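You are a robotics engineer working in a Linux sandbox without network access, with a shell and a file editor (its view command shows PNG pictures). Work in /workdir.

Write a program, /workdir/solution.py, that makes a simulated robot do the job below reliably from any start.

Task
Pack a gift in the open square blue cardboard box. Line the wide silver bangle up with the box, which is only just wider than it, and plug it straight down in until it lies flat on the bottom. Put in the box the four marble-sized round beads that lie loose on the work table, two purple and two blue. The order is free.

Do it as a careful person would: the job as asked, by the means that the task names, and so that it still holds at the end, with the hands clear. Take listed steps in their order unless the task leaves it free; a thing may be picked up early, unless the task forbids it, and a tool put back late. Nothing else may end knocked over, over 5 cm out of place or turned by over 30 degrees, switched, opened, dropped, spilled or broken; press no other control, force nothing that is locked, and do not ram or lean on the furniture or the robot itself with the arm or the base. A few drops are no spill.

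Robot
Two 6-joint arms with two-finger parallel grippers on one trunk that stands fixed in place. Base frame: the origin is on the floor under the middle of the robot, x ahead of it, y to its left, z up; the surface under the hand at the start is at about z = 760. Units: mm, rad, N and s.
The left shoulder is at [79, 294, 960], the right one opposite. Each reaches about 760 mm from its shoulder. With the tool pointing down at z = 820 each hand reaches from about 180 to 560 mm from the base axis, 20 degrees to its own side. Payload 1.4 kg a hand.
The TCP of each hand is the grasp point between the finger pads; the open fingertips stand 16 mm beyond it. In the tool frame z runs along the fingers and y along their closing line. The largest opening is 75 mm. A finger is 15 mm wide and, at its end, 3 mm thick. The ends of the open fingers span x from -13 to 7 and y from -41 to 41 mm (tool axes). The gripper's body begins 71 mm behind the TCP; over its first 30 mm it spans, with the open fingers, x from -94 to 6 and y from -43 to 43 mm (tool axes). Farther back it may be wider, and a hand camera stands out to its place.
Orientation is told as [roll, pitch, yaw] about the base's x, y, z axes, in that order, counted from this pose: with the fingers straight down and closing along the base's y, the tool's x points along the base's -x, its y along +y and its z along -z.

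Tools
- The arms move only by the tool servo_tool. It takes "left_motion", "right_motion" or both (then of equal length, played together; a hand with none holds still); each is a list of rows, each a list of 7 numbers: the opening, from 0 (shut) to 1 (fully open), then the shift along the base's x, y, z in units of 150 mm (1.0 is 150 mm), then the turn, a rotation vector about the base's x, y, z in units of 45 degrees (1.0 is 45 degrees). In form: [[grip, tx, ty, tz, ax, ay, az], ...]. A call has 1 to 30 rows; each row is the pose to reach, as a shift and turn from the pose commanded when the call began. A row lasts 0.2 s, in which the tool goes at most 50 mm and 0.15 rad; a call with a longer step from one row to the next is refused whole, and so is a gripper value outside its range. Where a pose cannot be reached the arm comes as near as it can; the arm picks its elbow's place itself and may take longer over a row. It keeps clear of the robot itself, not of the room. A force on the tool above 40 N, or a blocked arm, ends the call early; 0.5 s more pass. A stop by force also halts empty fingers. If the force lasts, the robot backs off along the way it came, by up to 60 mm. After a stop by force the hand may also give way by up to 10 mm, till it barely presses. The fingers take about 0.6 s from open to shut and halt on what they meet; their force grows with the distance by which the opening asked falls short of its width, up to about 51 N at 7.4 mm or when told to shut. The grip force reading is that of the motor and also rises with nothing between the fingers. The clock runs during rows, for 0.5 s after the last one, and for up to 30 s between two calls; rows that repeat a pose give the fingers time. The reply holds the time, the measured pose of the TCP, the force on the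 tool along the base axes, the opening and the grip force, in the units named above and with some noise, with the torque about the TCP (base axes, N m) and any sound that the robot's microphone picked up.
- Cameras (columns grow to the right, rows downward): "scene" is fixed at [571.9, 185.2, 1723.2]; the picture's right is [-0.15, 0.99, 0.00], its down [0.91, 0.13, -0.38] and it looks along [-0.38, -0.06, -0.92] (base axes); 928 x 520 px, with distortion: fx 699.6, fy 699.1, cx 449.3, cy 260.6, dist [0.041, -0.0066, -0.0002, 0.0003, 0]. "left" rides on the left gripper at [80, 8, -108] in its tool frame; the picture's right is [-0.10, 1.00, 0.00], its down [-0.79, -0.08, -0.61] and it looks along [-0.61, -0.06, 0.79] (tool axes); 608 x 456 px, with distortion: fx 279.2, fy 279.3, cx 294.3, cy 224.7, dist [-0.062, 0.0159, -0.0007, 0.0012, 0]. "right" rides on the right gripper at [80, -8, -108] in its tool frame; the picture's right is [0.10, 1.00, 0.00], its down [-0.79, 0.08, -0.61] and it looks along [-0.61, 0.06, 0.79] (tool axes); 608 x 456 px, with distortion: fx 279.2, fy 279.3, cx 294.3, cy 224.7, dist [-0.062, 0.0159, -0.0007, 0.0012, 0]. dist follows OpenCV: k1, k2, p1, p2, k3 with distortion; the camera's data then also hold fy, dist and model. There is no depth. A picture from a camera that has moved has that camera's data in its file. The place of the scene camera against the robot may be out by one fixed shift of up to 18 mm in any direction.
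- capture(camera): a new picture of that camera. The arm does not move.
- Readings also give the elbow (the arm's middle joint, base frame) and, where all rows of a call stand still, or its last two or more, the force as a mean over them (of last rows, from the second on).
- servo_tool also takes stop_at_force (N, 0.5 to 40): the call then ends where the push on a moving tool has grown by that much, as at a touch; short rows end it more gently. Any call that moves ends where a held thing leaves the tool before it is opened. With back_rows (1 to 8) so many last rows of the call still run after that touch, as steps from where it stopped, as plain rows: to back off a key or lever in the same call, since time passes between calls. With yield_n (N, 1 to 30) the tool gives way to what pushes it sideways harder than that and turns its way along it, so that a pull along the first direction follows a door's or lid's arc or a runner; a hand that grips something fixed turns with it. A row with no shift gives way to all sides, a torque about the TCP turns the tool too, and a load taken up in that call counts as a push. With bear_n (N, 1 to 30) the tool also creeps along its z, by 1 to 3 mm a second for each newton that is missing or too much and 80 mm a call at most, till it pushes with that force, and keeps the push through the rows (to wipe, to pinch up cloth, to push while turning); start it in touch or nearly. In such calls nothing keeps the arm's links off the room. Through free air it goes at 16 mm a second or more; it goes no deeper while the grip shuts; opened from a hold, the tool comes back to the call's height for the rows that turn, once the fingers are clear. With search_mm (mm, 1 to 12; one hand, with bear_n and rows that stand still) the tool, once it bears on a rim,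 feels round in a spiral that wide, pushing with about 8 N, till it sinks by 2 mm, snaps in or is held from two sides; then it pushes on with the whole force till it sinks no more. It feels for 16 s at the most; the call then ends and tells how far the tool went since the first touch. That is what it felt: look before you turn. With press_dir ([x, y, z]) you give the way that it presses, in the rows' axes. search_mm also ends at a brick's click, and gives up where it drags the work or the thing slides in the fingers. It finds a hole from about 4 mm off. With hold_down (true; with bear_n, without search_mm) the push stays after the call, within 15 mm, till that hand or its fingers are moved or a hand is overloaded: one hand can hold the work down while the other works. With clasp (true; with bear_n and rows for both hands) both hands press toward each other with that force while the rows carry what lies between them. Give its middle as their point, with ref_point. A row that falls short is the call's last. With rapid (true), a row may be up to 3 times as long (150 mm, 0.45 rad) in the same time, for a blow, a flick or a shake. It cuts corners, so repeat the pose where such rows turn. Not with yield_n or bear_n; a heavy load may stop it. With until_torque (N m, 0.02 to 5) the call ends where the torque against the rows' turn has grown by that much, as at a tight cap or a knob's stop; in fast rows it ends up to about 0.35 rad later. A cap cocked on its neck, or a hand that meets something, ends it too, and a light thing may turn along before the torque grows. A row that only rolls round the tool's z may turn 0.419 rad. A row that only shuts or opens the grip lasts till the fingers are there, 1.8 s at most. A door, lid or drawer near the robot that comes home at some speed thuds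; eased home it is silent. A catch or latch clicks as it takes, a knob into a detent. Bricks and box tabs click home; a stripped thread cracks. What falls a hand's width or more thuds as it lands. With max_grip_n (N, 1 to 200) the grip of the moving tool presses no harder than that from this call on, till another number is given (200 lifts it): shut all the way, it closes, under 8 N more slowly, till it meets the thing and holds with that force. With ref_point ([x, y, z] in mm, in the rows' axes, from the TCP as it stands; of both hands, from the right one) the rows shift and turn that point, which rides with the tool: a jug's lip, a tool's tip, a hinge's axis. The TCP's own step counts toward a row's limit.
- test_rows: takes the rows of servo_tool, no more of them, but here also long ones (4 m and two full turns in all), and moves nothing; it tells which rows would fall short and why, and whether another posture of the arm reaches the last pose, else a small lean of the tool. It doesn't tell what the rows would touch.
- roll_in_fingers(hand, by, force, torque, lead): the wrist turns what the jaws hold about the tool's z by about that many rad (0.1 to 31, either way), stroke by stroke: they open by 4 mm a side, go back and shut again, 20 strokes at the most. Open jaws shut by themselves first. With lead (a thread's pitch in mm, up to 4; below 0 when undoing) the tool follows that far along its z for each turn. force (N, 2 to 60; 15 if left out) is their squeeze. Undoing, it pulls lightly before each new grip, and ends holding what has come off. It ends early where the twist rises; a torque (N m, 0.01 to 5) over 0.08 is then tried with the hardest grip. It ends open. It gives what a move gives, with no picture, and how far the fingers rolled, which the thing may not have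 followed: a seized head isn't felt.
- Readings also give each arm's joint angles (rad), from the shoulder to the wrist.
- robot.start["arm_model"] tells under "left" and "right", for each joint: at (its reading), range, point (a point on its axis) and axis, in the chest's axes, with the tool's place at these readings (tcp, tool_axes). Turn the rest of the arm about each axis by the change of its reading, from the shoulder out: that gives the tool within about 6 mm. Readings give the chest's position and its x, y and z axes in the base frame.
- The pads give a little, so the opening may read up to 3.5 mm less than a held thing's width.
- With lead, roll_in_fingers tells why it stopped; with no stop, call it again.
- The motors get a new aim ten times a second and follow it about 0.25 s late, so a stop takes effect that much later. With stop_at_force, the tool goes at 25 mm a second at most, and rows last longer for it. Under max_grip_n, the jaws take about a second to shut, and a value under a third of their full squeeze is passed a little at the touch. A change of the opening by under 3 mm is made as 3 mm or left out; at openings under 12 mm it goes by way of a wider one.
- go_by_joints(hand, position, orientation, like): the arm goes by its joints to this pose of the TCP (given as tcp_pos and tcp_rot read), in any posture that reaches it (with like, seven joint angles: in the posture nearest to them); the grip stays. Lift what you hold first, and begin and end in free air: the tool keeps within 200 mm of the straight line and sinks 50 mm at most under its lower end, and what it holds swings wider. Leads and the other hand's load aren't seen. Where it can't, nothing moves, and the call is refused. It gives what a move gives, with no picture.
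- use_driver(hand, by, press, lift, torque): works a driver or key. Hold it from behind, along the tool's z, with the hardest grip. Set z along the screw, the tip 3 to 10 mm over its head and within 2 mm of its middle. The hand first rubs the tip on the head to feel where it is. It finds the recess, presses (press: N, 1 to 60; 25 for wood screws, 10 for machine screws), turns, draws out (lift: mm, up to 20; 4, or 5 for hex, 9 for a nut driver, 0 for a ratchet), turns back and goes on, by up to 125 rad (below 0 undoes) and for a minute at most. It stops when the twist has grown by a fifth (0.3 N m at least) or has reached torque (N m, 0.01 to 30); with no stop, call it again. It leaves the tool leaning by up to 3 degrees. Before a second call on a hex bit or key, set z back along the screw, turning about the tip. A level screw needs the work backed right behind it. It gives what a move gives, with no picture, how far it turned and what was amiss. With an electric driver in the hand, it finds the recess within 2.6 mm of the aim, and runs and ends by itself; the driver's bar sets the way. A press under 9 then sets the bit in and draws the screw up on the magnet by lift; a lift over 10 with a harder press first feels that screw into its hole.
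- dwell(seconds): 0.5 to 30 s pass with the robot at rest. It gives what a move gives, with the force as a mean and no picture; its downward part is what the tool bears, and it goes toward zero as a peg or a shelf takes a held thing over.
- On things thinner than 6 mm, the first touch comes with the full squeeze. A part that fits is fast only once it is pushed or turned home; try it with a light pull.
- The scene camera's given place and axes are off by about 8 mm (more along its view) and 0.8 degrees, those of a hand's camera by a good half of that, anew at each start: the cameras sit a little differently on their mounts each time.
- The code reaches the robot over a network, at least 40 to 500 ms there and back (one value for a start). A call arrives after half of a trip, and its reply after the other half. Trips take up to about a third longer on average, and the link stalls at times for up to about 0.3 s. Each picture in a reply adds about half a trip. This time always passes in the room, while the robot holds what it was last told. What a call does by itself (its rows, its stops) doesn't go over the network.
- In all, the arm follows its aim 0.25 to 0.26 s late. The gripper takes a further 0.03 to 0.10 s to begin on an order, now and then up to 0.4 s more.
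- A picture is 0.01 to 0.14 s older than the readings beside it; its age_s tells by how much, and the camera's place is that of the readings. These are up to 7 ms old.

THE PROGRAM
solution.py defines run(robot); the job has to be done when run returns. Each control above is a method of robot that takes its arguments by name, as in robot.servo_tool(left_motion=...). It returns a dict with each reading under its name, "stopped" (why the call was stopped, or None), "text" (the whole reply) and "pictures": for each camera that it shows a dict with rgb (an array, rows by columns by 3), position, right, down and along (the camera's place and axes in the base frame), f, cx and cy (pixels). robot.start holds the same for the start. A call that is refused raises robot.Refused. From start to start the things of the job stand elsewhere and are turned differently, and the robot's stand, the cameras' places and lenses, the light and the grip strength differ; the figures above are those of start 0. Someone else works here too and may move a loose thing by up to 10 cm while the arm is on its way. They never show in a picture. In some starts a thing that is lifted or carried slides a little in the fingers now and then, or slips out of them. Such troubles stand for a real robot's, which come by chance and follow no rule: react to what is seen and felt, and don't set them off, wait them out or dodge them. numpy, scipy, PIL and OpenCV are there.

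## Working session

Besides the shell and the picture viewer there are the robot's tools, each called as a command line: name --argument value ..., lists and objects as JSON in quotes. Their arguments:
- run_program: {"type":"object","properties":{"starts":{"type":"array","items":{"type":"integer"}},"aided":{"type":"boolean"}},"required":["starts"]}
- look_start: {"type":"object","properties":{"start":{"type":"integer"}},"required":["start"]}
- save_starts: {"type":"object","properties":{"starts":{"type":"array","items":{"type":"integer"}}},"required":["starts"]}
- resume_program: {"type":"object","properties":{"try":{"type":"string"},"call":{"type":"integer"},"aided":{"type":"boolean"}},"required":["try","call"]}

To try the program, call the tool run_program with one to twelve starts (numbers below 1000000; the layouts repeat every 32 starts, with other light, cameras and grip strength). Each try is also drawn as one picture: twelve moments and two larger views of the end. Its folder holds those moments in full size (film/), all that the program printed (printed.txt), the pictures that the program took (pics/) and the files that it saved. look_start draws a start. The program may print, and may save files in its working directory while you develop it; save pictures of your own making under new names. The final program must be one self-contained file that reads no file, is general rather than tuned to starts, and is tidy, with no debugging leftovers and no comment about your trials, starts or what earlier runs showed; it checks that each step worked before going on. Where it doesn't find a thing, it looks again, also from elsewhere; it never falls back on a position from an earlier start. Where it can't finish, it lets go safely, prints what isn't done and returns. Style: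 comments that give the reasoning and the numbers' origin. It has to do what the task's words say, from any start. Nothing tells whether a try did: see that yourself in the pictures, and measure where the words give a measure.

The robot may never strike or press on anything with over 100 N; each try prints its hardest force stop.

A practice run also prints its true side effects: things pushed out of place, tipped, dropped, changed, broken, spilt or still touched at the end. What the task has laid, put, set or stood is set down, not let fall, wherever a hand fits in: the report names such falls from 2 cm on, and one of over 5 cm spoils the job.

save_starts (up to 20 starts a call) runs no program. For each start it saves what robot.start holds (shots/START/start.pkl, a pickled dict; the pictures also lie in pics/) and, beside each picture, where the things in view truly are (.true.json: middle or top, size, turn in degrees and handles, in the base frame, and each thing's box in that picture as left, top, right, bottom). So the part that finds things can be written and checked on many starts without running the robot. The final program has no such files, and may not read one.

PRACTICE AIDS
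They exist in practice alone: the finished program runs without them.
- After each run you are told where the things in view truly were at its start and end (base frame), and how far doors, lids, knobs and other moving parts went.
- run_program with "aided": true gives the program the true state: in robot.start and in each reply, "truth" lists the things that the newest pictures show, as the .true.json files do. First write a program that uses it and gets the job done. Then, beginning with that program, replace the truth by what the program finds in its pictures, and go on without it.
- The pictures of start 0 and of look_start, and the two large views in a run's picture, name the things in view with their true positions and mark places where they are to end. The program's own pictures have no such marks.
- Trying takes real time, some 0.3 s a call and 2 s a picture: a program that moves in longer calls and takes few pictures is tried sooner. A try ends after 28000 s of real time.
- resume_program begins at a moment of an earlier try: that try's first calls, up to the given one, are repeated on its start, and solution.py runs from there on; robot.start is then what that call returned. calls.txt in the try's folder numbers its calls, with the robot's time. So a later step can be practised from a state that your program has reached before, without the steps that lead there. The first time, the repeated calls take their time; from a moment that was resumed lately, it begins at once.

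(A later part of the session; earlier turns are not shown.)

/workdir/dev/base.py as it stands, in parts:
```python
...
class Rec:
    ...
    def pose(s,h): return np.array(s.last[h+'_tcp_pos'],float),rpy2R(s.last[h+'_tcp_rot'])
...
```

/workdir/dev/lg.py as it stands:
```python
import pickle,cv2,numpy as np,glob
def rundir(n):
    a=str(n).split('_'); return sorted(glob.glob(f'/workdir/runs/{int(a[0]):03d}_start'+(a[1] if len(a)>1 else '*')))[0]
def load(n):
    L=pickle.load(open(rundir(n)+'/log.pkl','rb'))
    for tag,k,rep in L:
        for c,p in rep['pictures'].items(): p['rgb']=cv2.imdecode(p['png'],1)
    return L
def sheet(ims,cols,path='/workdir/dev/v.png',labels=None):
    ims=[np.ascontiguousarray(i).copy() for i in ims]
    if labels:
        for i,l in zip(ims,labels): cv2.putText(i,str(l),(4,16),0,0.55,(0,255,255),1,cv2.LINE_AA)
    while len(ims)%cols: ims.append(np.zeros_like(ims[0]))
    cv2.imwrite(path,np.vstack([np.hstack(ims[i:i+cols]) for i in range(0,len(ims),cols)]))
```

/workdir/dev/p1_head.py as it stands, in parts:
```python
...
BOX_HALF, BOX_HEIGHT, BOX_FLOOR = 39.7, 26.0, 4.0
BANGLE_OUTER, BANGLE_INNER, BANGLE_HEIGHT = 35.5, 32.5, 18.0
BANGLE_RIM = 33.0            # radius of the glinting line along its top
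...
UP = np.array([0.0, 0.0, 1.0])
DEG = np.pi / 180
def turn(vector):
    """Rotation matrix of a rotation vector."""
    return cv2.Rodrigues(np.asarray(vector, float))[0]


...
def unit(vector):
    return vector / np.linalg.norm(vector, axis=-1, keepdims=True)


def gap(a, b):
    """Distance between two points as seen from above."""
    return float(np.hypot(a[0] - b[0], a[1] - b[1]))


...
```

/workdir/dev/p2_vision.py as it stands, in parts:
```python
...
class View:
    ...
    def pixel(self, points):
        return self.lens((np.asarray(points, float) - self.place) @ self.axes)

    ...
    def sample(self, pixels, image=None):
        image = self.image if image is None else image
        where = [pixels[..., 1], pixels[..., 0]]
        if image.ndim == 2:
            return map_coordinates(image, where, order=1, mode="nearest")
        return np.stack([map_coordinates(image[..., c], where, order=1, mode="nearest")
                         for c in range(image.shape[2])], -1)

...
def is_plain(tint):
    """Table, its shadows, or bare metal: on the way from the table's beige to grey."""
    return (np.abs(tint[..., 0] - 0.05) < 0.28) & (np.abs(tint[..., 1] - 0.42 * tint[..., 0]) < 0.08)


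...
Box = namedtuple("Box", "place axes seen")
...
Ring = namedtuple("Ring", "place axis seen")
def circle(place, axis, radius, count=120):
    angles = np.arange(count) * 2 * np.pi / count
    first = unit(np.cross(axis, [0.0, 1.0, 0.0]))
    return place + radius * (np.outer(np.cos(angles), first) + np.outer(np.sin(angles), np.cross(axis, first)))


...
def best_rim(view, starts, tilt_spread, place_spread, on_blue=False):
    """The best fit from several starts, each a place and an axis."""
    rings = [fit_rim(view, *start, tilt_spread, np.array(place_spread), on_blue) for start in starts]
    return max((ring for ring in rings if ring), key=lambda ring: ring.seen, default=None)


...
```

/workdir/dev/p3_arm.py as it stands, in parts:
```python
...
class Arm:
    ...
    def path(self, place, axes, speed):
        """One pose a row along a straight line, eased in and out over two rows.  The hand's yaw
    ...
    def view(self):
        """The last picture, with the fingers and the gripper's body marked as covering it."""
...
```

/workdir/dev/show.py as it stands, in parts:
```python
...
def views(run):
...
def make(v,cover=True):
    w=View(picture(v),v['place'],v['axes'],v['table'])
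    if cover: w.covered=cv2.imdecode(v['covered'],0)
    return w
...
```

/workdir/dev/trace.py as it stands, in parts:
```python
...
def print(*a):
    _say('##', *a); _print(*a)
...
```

```bash
cd /workdir/dev && cat tt.py show.py t_tilt.py perch.py; sed -n 345,356p p4_job.py; grep -n "dropped" ../runs/029_start0/trace.txt; sed -n '/dropped/,$p' ../runs/029_start0/trace.txt | cut -c1-200 | head -50
```

```text
"""tt.py run lo hi [words]: compact trace with truth"""
import sys,pickle,re,numpy as np
from lg import rundir
d=rundir(sys.argv[1]); lo,hi=int(sys.argv[2]),int(sys.argv[3]); words=(sys.argv[4] if len(sys.argv)>4 else 'bangle,gift').split(',')
T={e[1]:e[3].get('truth') or [] for e in pickle.load(open(d+'/trace.pkl','rb'))['log'][1:] if e[0]=='capture'}
n=0; out=[]
for l in open(d+'/trace.txt'):
    l=l.rstrip(); m=re.match(r'\[(\d+)\]',l)
    if m: n=int(m.group(1))
    if not lo<=n<=hi or 'test every' in l: continue
    l=re.sub(r' \(\d\.\ds\)','',l); l=re.sub(r'(?<=\d)\. ',' ',l); l=re.sub(r'(?<=\d)\.\]',']',l); l=re.sub(r' +',' ',l).replace('[ ','[').replace(' ]',']')
    l=re.sub(r'stopped in row \d+ \(\w+ hand\): ','STOP ',l)
    if 'capture' in l: l=l.replace('capture ','')+' TRUE '+' '.join('%s(%d,%d,%d/%d)'%(t['name'].split()[-1][:3],*t['centre'],t.get('tilt',0)) for t in T.get(n,[]) if any(w in t['name'] for w in words) and 'centre' in t)
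    if ' to [' in l: l=re.sub(r' d \[.*?\] err',' err',l); l=re.sub(r'(err \[.*?\]) \[.*?\]',r'\1',l)
    if l.startswith(' ') and out: out[-1]+=' |'+re.sub(r'(fit_|find_|best_)\w+ ','',l)
    else: out.append(l)
print('\n'.join(o[:300] for o in out))
"""show.py run n1 n2 ... [-r raw] [-z zoom x0 y0 x1 y1]: pictures with overlays"""
import sys,pickle,glob
from lg import sheet,rundir
exec(open('/workdir/dev/p1_head.py').read()+open('/workdir/dev/p2_vision.py').read())
def views(run):
    d=rundir(run); T=pickle.load(open(d+'/trace.pkl','rb')); out={}
    F=dict(zip([e[1] for e in T['log'] if e[0]=='capture'],sorted(glob.glob(d+'/pics/*.png'))[3:]))
    for v in T['views']:
        if v['n']==0: continue
        v['file']=F[v['n']]
        if v['n'] in out: v['before']=out[v['n']]
        out[v['n']]=v
    return out,T['log']
def picture(v): return dict(v['pic'],rgb=cv2.imread(v['file'])[...,::-1].copy())
def make(v,cover=True):
    w=View(picture(v),v['place'],v['axes'],v['table'])
    if cover: w.covered=cv2.imdecode(v['covered'],0)
    return w
def draw(w,found,crop=None,z=1.,cover=False,gamma=.7):
    x0,y0,x1,y1=crop or (0,0,*w.size)
    im=(255*(w.image[...,::-1]/255)**gamma).astype(np.uint8)
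    if cover: im[cv2.morphologyEx(w.covered,cv2.MORPH_GRADIENT,np.ones((2,2)))>0]=(255,255,0)
    im=cv2.resize(np.ascontiguousarray(im[y0:y1,x0:x1]),None,fx=z,fy=z,interpolation=cv2.INTER_CUBIC)
    def dots(uv,c):
        for q in (uv-[x0,y0]+.5)*z-.5:
            if np.abs(q).max()<5000: cv2.circle(im,tuple(np.round(q*16).astype(int)),12,c,-1,cv2.LINE_AA,4)
    for k,x in found:
        if k=='Box': dots(box_outline(w,x[0],x[1])[1][::3],(0,0,255))
        if k=='Ring': dots(w.pixel(circle(x[0],x[1],BANGLE_RIM,60)),(0,255,0))
        if k=='Bead': dots(w.pixel(circle(x[1],unit(x[1]-w.place),8,16)),(0,255,255))
    return im
if __name__=='__main__':
    a=sys.argv[1:]; raw='-r' in a; cov='-c' in a; a=[x for x in a if x not in('-r','-c')]; crop=None; z=1.; cols=None
    if '-n' in a: i=a.index('-n'); cols=int(a[i+1]); a=a[:i]+a[i+2:]
    if '-z' in a: i=a.index('-z'); z=float(a[i+1]); crop=tuple(map(int,a[i+2:i+6])); a=a[:i]
    V,_=views(a[0]); ns=list(map(int,a[1:]))
    ims=[draw(make(V[n]),[] if raw else V[n]['found'],crop,z,cov) for n in ns]
    H,W=max(i.shape[0] for i in ims),max(i.shape[1] for i in ims)
    ims=[cv2.copyMakeBorder(i,0,H-i.shape[0],0,W-i.shape[1],0) for i in ims]
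    sheet(ims,cols or min(len(ims),max(1,1700//W)),labels=ns)
from perch import *
import time
def find_leaning_bangle(view, box):
    red = np.log(cv2.GaussianBlur(view.image[..., 0], (0, 0), 0.7) + 12)
    scale = view.scale(box.place + UP * BOX_HEIGHT)
    lines = cv2.morphologyEx(red, cv2.MORPH_TOPHAT, np.ones((1 + 2 * round(1.5 * scale),) * 2))
    lines = cv2.GaussianBlur(np.minimum(lines / 0.4, 1.0) * (view.covered == 0), (0, 0), 1.3 * scale)
    shifts = np.mgrid[-72:73:3, -72:73:3, 2:27:11].reshape(3, -1).T
    starts = []
    for lean, count in ((0, 1), (10 * DEG, 6), (20 * DEG, 12), (30 * DEG, 18)):
        for heading in np.arange(count) * 2 * np.pi / count:
            axis = turn(UP * heading) @ turn([0.0, lean, 0.0]) @ UP
            tops = box.place + shifts + UP * (BANGLE_HEIGHT * np.cos(lean) + BANGLE_RIM * np.sin(lean))
            score = view.sample(view.pixel(tops[:, None] + circle(np.zeros(3), axis, BANGLE_RIM, 36)), lines).mean(1)
            starts.append((score.max(), tops[np.argmax(score)], axis))
    starts.sort(key=lambda start: -start[0])
    rings = [fit_rim(view, top, axis, 10 * DEG, np.full(3, 10.0), True) for _, top, axis in starts[:6]]
    return max((ring for ring in rings if ring), key=lambda ring: ring.seen, default=None), starts[0][0]
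if __name__=='__main__':
  last=None
  for run,n,b,box,tb,tr in items(sys.argv[1:]):
    if b['pic']['f']>500: continue
    key=(run,tuple(tr['centre']))
    if key==last: continue
    last=key
    w=make(b); t=time.process_time(); r,s=find_leaning_bangle(w,box); t=time.process_time()-t
    true=np.array(tr['centre'])-tb['centre']+UP*13
    print(run,n,'true',true,tr.get('tilt',0),'| est',r and ((r.place-r.axis*9-box.place).round(),round(np.arccos(r.axis[2])/DEG),round(float(r.seen),2)),round(float(s),2),f'{t:.1f}s')
from show import *
def items(runs):
    for run in runs:
        V,log=views(run); T={e[1]:e[3].get('truth') or [] for e in log[1:] if e[0]=='capture'}
        for n,v in sorted(V.items()):
            b=v.get('before',v); boxes=[x for k,x in b['found'] if k=='Box']; t=T.get(n,[])
            tb=[x for x in t if x['name']=='gift box']; tr=[x for x in t if x['name']=='silver bangle']
            if not boxes or not tb or not tr: continue
            if v['info'] and v['info']['width']<70: continue
            if gap(tb[0]['centre'],tr[0]['centre'])>80: continue
            yield run,n,b,Box(*boxes[-1]),tb[0],tr[0]
if __name__=='__main__':
    ims=[];lab=[]
    for run in ('27_1','27_2','27_4','27_5','27_6','27_7'):
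        got=set()
        for _,n,b,box,tb,tr in items([run]):
            sc=b['pic']['f']>500
            if sc in got or tr.get('tilt',0)<3: continue
            got.add(sc); w=make(b); c=w.pixel(box.place+UP*20).astype(int); h=60 if sc else 120
            c=np.clip(c,h,w.size-h)
            print(run,n,np.array(tr['centre'])-tb['centre'],{k:v for k,v in tr.items() if k not in('name','centre','box_px')})
            ims.append(draw(w,[],(c[0]-h,c[1]-h,c[0]+h,c[1]+h),180/h)); lab.append(f'{run} {n}')
    sheet(ims,4,labels=lab)
        top = self.bangle_on_table(top)
        # Tips that rub on the table while they spread would drag the hand aside.
        for _ in range(3):
            arm.go(top - axes @ pinch, axes, 30.0, np.inf)
            top = self.bangle_on_table(top)
            if np.abs((top - arm.point(pinch)) @ arm.axes).max() < 2.5:
                break
        self.spread()
        top = self.bangle_on_table(top - arm.axes[:, 1] * ((top - arm.place) @ arm.axes[:, 1]))
        self.load = Load("bangle", arm.axes.T @ (top - arm.place), arm.axes.T @ UP, arm.width)
        self.origin, self.bangle = (top, axes), None
        self.carry(top, CARRY - BANGLE_HEIGHT, axes, 60.0)
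40:## dropped
## dropped
[27] capture left
## the bangle has left the fingers
[28] t=48 l to [240. 515. 950.] rpy [ 0.  0. 50.] d [-103.9  390.8  125.1] err [ 1.6 -1.9  0.5] [ 0.1 -0.4 -0.1] F [-3.5, -3.4, -3.0] w 74.5  
[29] capture scene
     find_box Box [299.4  86.  758. ] yaw 21.7 lean [ 0.  -0.2] 0.81 (0.1s)
     find_packed  (0.0s)
     find_bangle Ring [349.8 112.2 773.1] lean [-0.5 -0.3] 0.49 (0.5s)
     find_beads Bead [275.7 -23.7 768. ] | Bead [308.7 424.1 768. ] | Bead [425.1 -41.6 768. ] | Bead [ 456.2 -203.6  768. ] (0.1s)
[30] t=53 l to [299.4  86.  848. ] rpy [  0.  -10.  -41.8] d [  57.7 -427.1 -102.6] err [-2.1 -0.5  1.8] [-0.1 -0.1  0.4] F [-3.3, 3.1, 0.6] w 74.5  
[31] capture left
     fit_box Box [296.1  93.8 758.8] yaw 24.3 lean [-0.1  0.5] 0.79 (0.1s)
     find_packed  (0.0s)
     find_bangle_at_box Ring [350.2 125.3 793.9] lean [26.2 12.3] 0.23 (1.2s)
## seat [54.3 30.7 12.9] lean 30.4 seen 0.23
[32] t=58 l to [369.4 134.2 834. ] rpy [ 0.   0.  18.9] d [ 72.1  48.7 -15.8] err [1.9 0.1 1.5] [ 0.3 -0.3 -0.3] F [-5.0, 2.8, 0.7] w 74.5  
[33] capture left
     find_bangle_at_box None (1.1s)
## the bangle isn't at the box
[34] t=64 l to [240. 515. 950.] rpy [ 0.  0. 50.] d [-131.4  380.7  114.5] err [ 0.1 -1.4  1. ] [ 0.2 -0.2  0. ] F [-3.7, -5.9, -2.0] w 74.5  
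[35] capture scene
     find_box Box [299.6  85.9 758.3] yaw 22.0 lean [ 0.1 -0.2] 0.81 (0.1s)
     find_packed  (0.0s)
     find_bangle Ring [349.8 112.2 773. ] lean [-0.5 -0.2] 0.49 (0.6s)
     find_beads Bead [275.6 -23.7 768. ] | Bead [308.8 424.2 768. ] | Bead [425.1 -41.6 768. ] | Bead [ 456.2 -203.6  768. ] (0.1s)
[36] t=69 l to [299.6  85.9 848.3] rpy [ -0.  -10.  -41.8] d [  59.6 -427.7 -102.7] err [-1.5  0.4  0.2] [-0.3  0.1  0. ] F [-3.7, 5.4, -0.9] w 74.5  
[37] capture left
     fit_box Box [295.7  95.  758.3] yaw 24.2 lean [-0.2  0.3] 0.80 (0.1s)
     find_packed  (0.0s)
     find_bangle_at_box Ring [349.4 126.  793.9] lean [26.6 11.8] 0.26 (1.0s)
## seat [54.1 30.4 13.5] lean 30.5 seen 0.26
[38] t=73 l to [368.9 134.5 834. ] rpy [ 0.  0. 19.] d [ 70.8  48.2 -14.6] err [0.9 0.2 0.9] [ 0.5 -0.1 -0.3] F [-3.7, 1.1, 0.5] w 74.5  
[39] capture left
     find_bangle_at_box None (1.1s)
## the bangle isn't at the box
[40] t=80 l to [240. 515. 950.] rpy [ 0.  0. 50.] d [-129.8  380.3  115.2] err [-0.2 -1.   1. ] [ 0.1  0.3 -0.2] F [-2.3, -2.8, -2.1] w 74.5  
[41] capture scene
     find_box Box [300.   86.1 760. ] yaw 21.6 lean [ 0.  -0.2] 0.78 (0.1s)
     find_packed  (0.0s)
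     find_bangle Ring [349.8 112.2 772.9] lean [-0.5 -0.2] 0.49 (0.5s)
     find_beads Bead [275.7 -23.7 768. ] | Bead [308.8 424.1 768. ] | Bead [425.1 -41.7 768. ] | Bead [ 456.3 -203.6  768. ] (0.1s)
[42] t=85 l to [300.   86.1 850. ] rpy [  0.  -10.  -41.7] d [  60.2 -427.9 -100.9] err [-0.  -0.2 -0.4] [-0.6  0.4  0.3] F [-3.1, 3.7, 0.2] w 74.5  
[43] capture left
     fit_box Box [295.7  94.6 758.5] yaw 24.3 lean [-0.1  0.4] 0.78 (0.1s)
     find_packed  (0.0s)
     find_bangle_at_box Ring [349.9 125.6 794.3] lean [26.5 11.6] 0.25 (1.0s)
## seat [54.3 30.3 13.7] lean 30.3 seen 0.25
[44] t=90 l to [369.3 134.  834.4] rpy [ 0.  0. 19.] d [ 69.3  48.1 -15.2] err [ 0.2 -0.5  0.9] [ 0.4 -0.2 -0.3] F [-4.3, 2.0, -0.1] w 74.5  
[45] capture left
     find_bangle_at_box None (1.1s)
```

```bash
cd /workdir/dev && python3 tt.py 29_0 27 33; python3 tt.py 29_1 26 36;  python3 show.py 29_0 31 33 && cp v.png v0.png
```

```text
[27] left TRUE ban(352,119,786/31) box(299,93,773/0)
## the bangle has left the fingers
[28] t=48 l to [240 515 950] rpy [0 0 50] err [1.6 -1.9 0.5] F [-3.5, -3.4, -3.0] w 74.5
[29] scene TRUE ban(352,119,786/31) box(299,93,773/0) | Box [299.4 86 758] yaw 21.7 lean [0 -0.2] 0.81 |  | Ring [349.8 112.2 773.1] lean [-0.5 -0.3] 0.49 | Bead [275.7 -23.7 768] | Bead [308.7 424.1 768] | Bead [425.1 -41.6 768] | Bead [456.2 -203.6 768]
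[30] t=53 l to [299.4 86 848] rpy [0 -10 -41.8] err [-2.1 -0.5 1.8] F [-3.3, 3.1, 0.6] w 74.5
[31] left TRUE ban(352,119,786/31) box(299,93,773/0) | Box [296.1 93.8 758.8] yaw 24.3 lean [-0.1 0.5] 0.79 |  | Ring [350.2 125.3 793.9] lean [26.2 12.3] 0.23
## seat [54.3 30.7 12.9] lean 30.4 seen 0.23
[32] t=58 l to [369.4 134.2 834] rpy [0 0 18.9] err [1.9 0.1 1.5] F [-5.0, 2.8, 0.7] w 74.5
[33] left TRUE ban(352,119,786/31) box(299,93,773/0) | None
## the bangle isn't at the box
[26] t=44 l opening 20 -> 19.8 force 0.1 moved [1.1 -0.1 1.9] F [-2.0, 1.9, 0.6]
[27] t=46 l opening 75 -> 74.9 force 0.1 moved [0.5 1.7 0.8] F [1.4, -0.1, 0.0]
## dropped
[28] left TRUE ban(384,90,784/28) box(414,44,773/0)
## the bangle has left the fingers
[29] t=50 l to [240 515 950] rpy [0 0 50] err [2.3 0.9 0.3] F [-3.1, -2.8, -1.8] w 74.9
[30] scene TRUE ban(384,90,784/28) box(414,44,773/0) | Box [416 35.9 754.5] yaw 85.8 lean [-0.1 -0] 0.91 |  | Ring [371.9 77.4 771.3] lean [-0.7 0] 0.24 | Bead [313.9 -303 768] | Bead [297.8 -240.2 768] | Bead [289.8 -135.5 768] | Bead [275.4 380.1 768]
[31] t=56 l to [416 35.9 844.5] rpy [0 -10 -36.6] err [-1 -0.1 2.7] F [-9.2, 6.7, -0.9] w 74.9
[32] left TRUE ban(384,90,784/28) box(414,44,773/0) | None | Box [415.9 53.8 756.3] yaw 87.5 lean [0.3 -0.3] 0.84 |  | Ring [388.3 93.2 780] lean [-9.7 -24.5] 0.35
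## seat [-28 39.9 1.9] lean 27.4 seen 0.35
[33] t=62 l to [380 72.3 818.4] rpy [-0 -30 67.8] err [1 -0.3 0.4] F [-1.4, 2.6, 1.3] w 74.9
[34] left TRUE ban(384,90,784/28) box(414,44,773/0) | None
## the bangle isn't at the box
[36] t=71 l to [240 515 950] rpy [0 0 50] err [0.4 -0.4 0.3] F [-2.7, -3.6, -0.9] w 74.9
```

View /workdir/dev/v0.png

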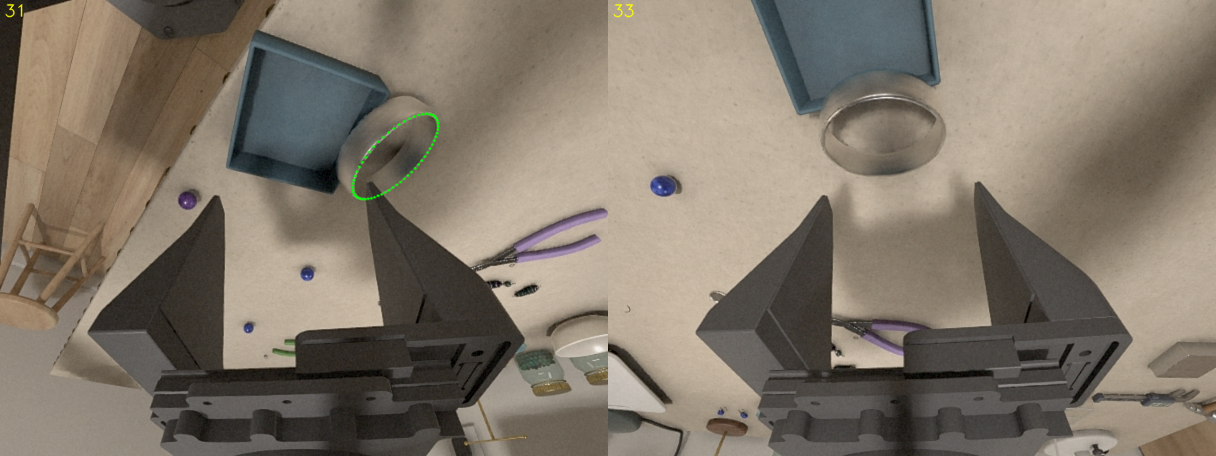

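```bash
cd /workdir/dev && python3 tt.py 29_2 24 60 | cut -c1-250; python3 show.py 29_1 32 34 && cp v.png v0.png
```

```text
[24] left TRUE ban(484,127,769/0) box(496,6,773/0) | Ring [483 118.2 780.9] lean [-0.3 -0.2] 0.21
[25] t=43 l opening 75 -> 51.3 force 0.0 moved [0.8 -0.4 1.2] F [1.7, -0.8, -0.9]
[26] left TRUE ban(485,128,769/0) box(496,6,773/0) | Ring [481.6 118.9 781] lean [0.5 -0.2] 0.18
[27] t=46 l to [480.6 119.8 830.7] rpy [-0 -15 -23.4] err [-1.6 2.1 -5.1] F [-0.6, 0.1, -4.0] w 51.3
[28] t=47 l to [480.6 119.8 830.7] rpy [-0 -15 -23.4] err [-0.3 -0.2 -0.9] F [7.6, -2.2, -1.4] w 51.3
[29] t=49 l to [488.1 24.1 833] rpy [13.1 -21.4 -39.3] err [-0 -0.3 0.7] F [2.8, -1.4, -0.6] w 51.3
[30] t=50 l opening 20 -> 20.0 force 0.0 moved [3 -1.6 0.6] F [-0.6, 0.7, -0.3]
[31] t=52 l opening 75 -> 74.8 force 0.1 moved [0.1 0.1 0.2] F [1.5, -0.3, 1.2]
## dropped
[32] left TRUE ban(500,39,795/0) box(496,6,773/0)
## the bangle has left the fingers
[33] t=56 l to [240 515 950] rpy [0 0 50] err [1.7 -2.1 3.3] F [-3.0, -5.6, -2.1] w 74.8
[34] scene TRUE ban(500,39,795/0) box(496,6,773/0) | Box [495.1 -10.2 753.8] yaw 68.0 lean [-0.2 -0.2] 0.70 |  | None | Bead [367.6 -211.9 768] | Bead [500.1 -258.2 768] | Bead [482.1 -127.3 768] | Bead [401.2 346.5 768]
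[35] t=62 r to [495.1 -10.2 843.8] rpy [0 -20 33.7] err [0.5 -0.4 0.6] F [-9.5, -7.2, -0.6] w 75.1
[36] right TRUE ban(500,39,795/0) box(496,6,773/0) | Box [493 6.5 758.8] yaw 67.4 lean [1 0.3] 0.91 | 
[37] t=64 r to [494.5 6.9 849.6] rpy [0 -25 35.2] err [-2.7 -1.6 -7.4] F [0.6, -0.2, -1.2] w 75.1
[38] t=65 r to [494.5 6.9 849.6] rpy [0 -25 35.2] err [0 -2.2 -2.2] F [-1.3, -0.5, -1.9] w 75.1
[39] right TRUE ban(500,39,795/0) box(496,6,773/0) | Box [496.3 5.7 760.5] yaw 67.3 lean [-0.1 -0.3] 0.92 |  | Ring [505.6 41.9 797.4] lean [-0.9 3.8] 0.27
## seat [9.5 36.6 15.2] lean 3.9 seen 0.27
[40] t=69 r to [504.3 43.4 842.6] rpy [0 -30 62.5] err [3.6 0.9 7.9] F [-8.2, -6.2, -1.8] w 75.1
[41] t=70 r to [504.3 43.4 842.6] rpy [0 -30 62.5] err [0.6 -0.6 -2.1] F [8.0, 4.7, 1.7] w 75.1
[42] right TRUE ban(500,39,795/0) box(496,6,773/0) | Ring [506.5 48.5 792.9] lean [-4.1 6] 0.24
[43] t=73 r to [504.2 50 822.9] rpy [0 -30 62.5] err [2 2.2 7.2] F [-2.6, -2.7, 1.1] w 75.1
[44] t=74 r to [504.2 50 822.9] rpy [0 -30 62.5] err [-2.6 -0.9 -4] F [-9.9, -8.1, 0.2] w 75.1
[45] right TRUE ban(500,39,795/0) box(496,6,773/0) | None
## the bangle isn't at the box
[46] t=82 r to [240 -515 950] rpy [0 0 -50] err [-1.1 0.7 -4.6] F [-4.3, 6.9, -2.5] w 75.1
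[47] scene TRUE ban(491,43,787/34) box(497,2,773/0) | Box [497 -14.2 754.3] yaw 66.5 lean [-0.2 -0.2] 0.87 |  | None | Bead [367.7 -211.9 768] | Bead [499.9 -258.4 768] | Bead [482 -127.5 768] | Bead [401.1 346.4 768]
[48] t=87 r to [497 -14.2 844.3] rpy [0 -20 33.2] err [-0.3 -1.9 0.3] F [-1.7, -1.6, 0.7] w 75.1
[49] right TRUE ban(491,43,787/34) box(497,2,773/0) | None | Box [496 2.3 759.7] yaw 65.9 lean [0.1 0.2] 0.75 |  | Ring [565.7 -33.8 808.4] lean [32.4 1.5] 0.20
## seat [69.5 -36.4 26.5] lean 34.4 seen 0.20
[50] t=92 r to [599.6 -32.2 835] rpy [-0 -35 2.8] err [-2.3 0.3 -0.6] F [-10.3, -5.3, -0.4] w 75.1
[51] right TRUE ban(491,43,787/34) box(497,2,773/0) | None (31.8s)
## the bangle isn't at the box
[52] t=127 r to [240 -515 950] rpy [0 0 -50] err [-0.4 -0.3 -2.3] F [-2.1, 3.5, -0.6] w 75.1
[53] scene TRUE ban(491,43,787/34) box(497,2,773/0) | Box [497.2 -14.1 754.5] yaw 66.5 lean [-0.2 -0.2] 0.87 |  | None | Bead [367.7 -211.8 768] | Bead [500 -258.3 768] | Bead [482 -127.4 768] | Bead [400.9 346.5 768]
[54] t=132 r to [497.2 -14.1 844.5] rpy [0 -20 33.2] err [-2.1 -1.4 -1.1] F [-4.3, -2.7, -0.3] w 75.1
[55] right TRUE ban(491,43,787/34) box(497,2,773/0) | None | Box [496 1.9 759.8] yaw 65.9 lean [0.2 0.1] 0.75 |  | Ring [562.5 -33.6 812] lean [31 4.3] 0.22
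## seat [66.2 -35.7 30] lean 33.2 seen 0.22
[56] t=137 r to [590.9 -30.2 843.6] rpy [0 -30 2.9] err [-1.9 0.5 2] F [-4.1, -1.9, 1.0] w 75.1
[57] right TRUE ban(491,43,787/34) box(497,2,773/0) | Ring [568.6 -24.2 816.4] lean [33.1 9.4] 0.16
[58] t=141 r to [591.3 -19.6 832.4] rpy [0 -30 2.9] err [-6.6 -3.8 -2.4] F [2.5, 1.4, -1.5] w 75.1
[59] t=142 r to [591.3 -19.6 832.4] rpy [0 -30 2.9] err [-6.5 -4.1 -5.9] F [3.8, 2.7, -0.6] w 75.1
[60] t=143 r to [591.3 -19.6 832.4] rpy [0 -30 2.9] err [-6.6 -3.7 -2.1] F [11.8, 6.8, -1.5] w 75.1
```

View /workdir/dev/v0.png

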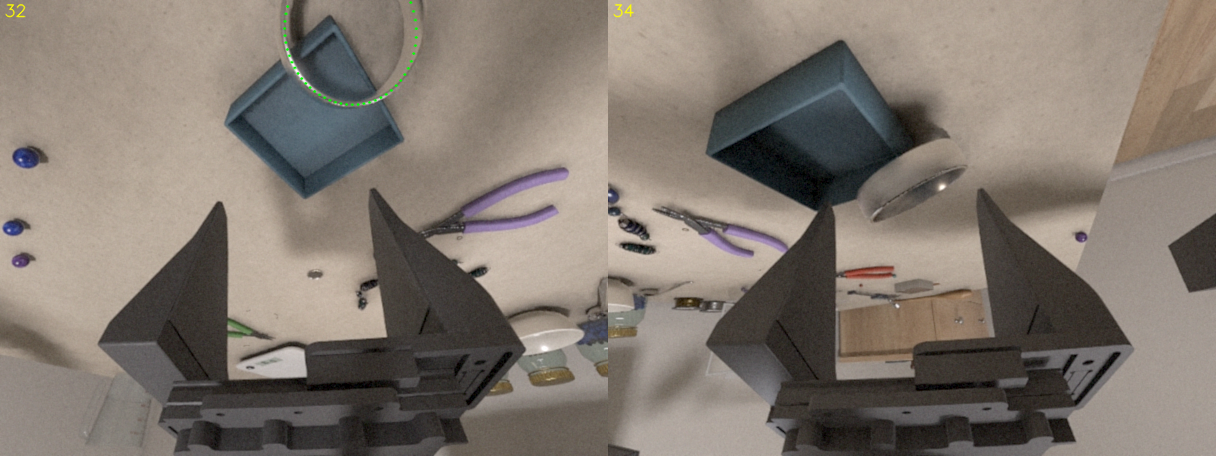

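```bash
cd /workdir/dev && python3 show.py 29_2 39 42 45 49 -n 2 && cp v.png v0.png
```

```text
(no output)
```

View /workdir/dev/v0.png

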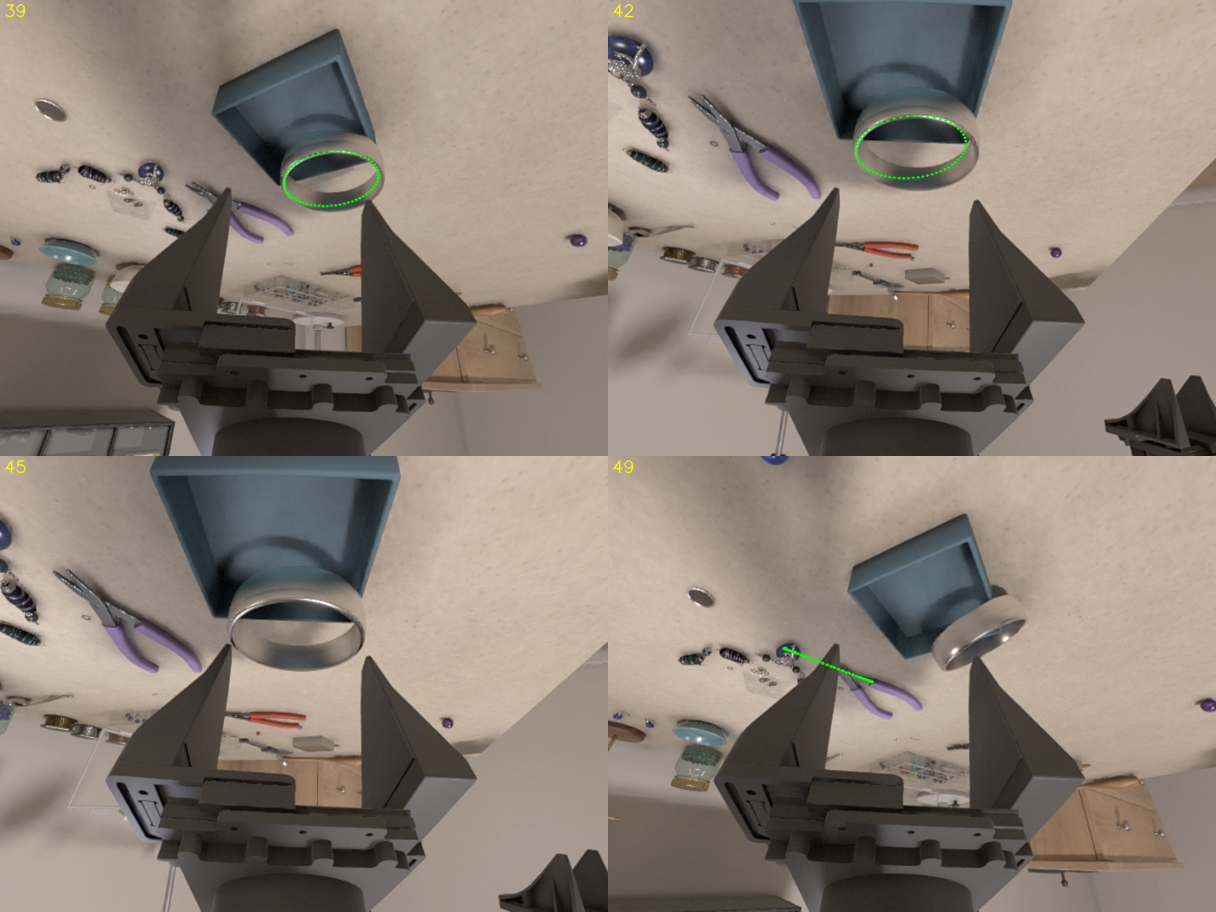

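```bash
cd /workdir/dev && cat > t_rest.py <<'EOF'
from show import *
import time, os
from multiprocessing import Pool
def items(runs):
    for run in runs:
        V,log=views(run); T={e[1]:e[3].get('truth') or [] for e in log[1:] if e[0]=='capture'}
        box=None; tb=None; last={}
        for n,v in sorted(V.items()):
            b=v.get('before',v); t=T.get(n,[])
            if b['pic']['f']>500: box=None; continue
            boxes=[x for k,x in b['found'] if k=='Box']
            tbs=[x for x in t if x['name']=='gift box']; tr=[x for x in t if x['name']=='silver bangle']
            if tbs: tb=tbs[0]
            if boxes: box=Box(*boxes[-1])
            if box is None or tb is None or not tr: continue
            if v['info'] and v['info']['width']<70: continue
            if gap(tb['centre'],tr[0]['centre'])>80: continue
            key=(tuple(tr[0]['centre']),bool(boxes))
            last[key]=last.get(key,0)+1
            if last[key]>(1 if boxes else 2): continue
            yield run,n,b,box,tb,tr[0],bool(boxes)

def rim_gap(box, tops, axis):
    under = (tops[:, None] + circle(-axis * BANGLE_HEIGHT, axis, BANGLE_RIM, 36) - box.place) @ box.axes
    on_wall = np.abs(np.abs(under[..., :2]).max(-1) - BOX_HALF + 1) < 3
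    return np.where(on_wall, under[..., 2] - BOX_HEIGHT, np.inf).min(-1)

def new(view, box, mode):
    scale = view.scale(box.place + UP * BOX_HEIGHT)
    red = np.log(cv2.GaussianBlur(view.image[..., 0], (0, 0), 0.7) + 12)
    k=np.ones((1 + 2 * round(1.5 * scale),) * 2)
    lines = cv2.morphologyEx(red, cv2.MORPH_TOPHAT, k)
    if mode&1:
        lines = np.maximum(lines, cv2.morphologyEx(red, cv2.MORPH_GRADIENT, np.ones((3,3))) * cv2.erode(is_plain(view.tint).astype(np.uint8), np.ones((5,5))))
    lines = cv2.GaussianBlur(np.minimum(lines / 0.4, 1.0) * (view.covered == 0), (0, 0), 1.3 * scale)
    shifts, poses = np.mgrid[-72:73:3, -72:73:3, 0:BOX_HEIGHT + 1:5.2].reshape(3, -1).T, []
    for lean, count in ((0.0, 1), (10 * DEG, 6), (20 * DEG, 12), (30 * DEG, 18)):
        for heading in np.arange(count) * 2 * np.pi / count:
            axis = turn(UP * heading) @ turn([0.0, lean, 0.0]) @ UP
            tops = box.place + shifts + UP * (BANGLE_HEIGHT * np.cos(lean) + BANGLE_RIM * np.sin(lean))
            middles = tops - axis * BANGLE_HEIGHT / 2 - box.place
            tops = tops[(np.abs(rim_gap(box, tops, axis)) < 4) | (np.hypot(*middles.T[:2]) < 8)]
            tops = tops[unit(view.place - tops) @ axis > 0.2]
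            if len(tops):
                score = view.sample(view.pixel(tops[:, None] + circle(np.zeros(3), axis, BANGLE_RIM, 36)), lines).mean(1)
                poses.append((score.max(), (tops[np.argmax(score)], axis)))
    poses.sort(key=lambda pose: -pose[0])
    if mode&2:
        return Ring(*poses[0][1], poses[0][0])
    ring = best_rim(view, [pose for _, pose in poses[:6]], *((4 * DEG, (3.0, 3.0, 2.0)) if mode&4 else (10 * DEG, (10.0, 10.0, 10.0))), on_blue=True)
    return ring
def job(it):
    run,n,b,box,tb,tr,first=it
    w=make(b); true=np.array(tr['centre'])-tb['centre']+UP*13; out=f"{run:6s}{n:4d} {'F' if first else 'h'} true {str(true.round().astype(int)):14s}{tr.get('tilt',0):3.0f} |"
    for f in [find_bangle_at_box]+[(lambda w,box,m=m:new(w,box,m)) for m in MODES]:
        t=time.process_time(); r=f(w,box); t=time.process_time()-t
        if r is None: out+=' '*8+'None'+' '*9+'|'; continue
        e=r.place-r.axis*9-box.place-true
        out+=f' {np.hypot(*e[:2]):4.0f} {e[2]:4.0f} {np.arccos(r.axis[2])/DEG-tr.get("tilt",0):4.0f} {r.seen:.2f} |'
    return out+f' {t:.1f}s'
MODES=[0,4,2,3,5]
if __name__=='__main__':
    import glob
    runs=sys.argv[1:] or [os.path.basename(d).lstrip('0').replace('start','') for d in sorted(glob.glob('../runs/02[789]_*'))]
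    its=[i for i in items(runs) if i[5].get('tilt',0)>2 or gap(i[4]['centre'],i[5]['centre'])>4 or i[1]%4==0]
    cv2.setNumThreads(1)
    with Pool(os.cpu_count()) as p:
        for o in p.imap(job,its): print(o)
EOF
nproc; time OMP_NUM_THREADS=1 python3 t_rest.py 2>&1 | tail -70
```

```text
2
Still running in the background as job /tmp/bash_jobs.1000/b07df5af4ed8 (pid 7261).
```

```bash
kill -- -$(cat /tmp/bash_jobs.1000/b07df5af4ed8/pid); ps aux | grep t_rest | head; cd /workdir/dev
```

```text
agent     7399  0.0  0.0   4320  2696 ?        S    22:49   0:00 grep t_rest
bash: kill: (-7261) - No such process
```

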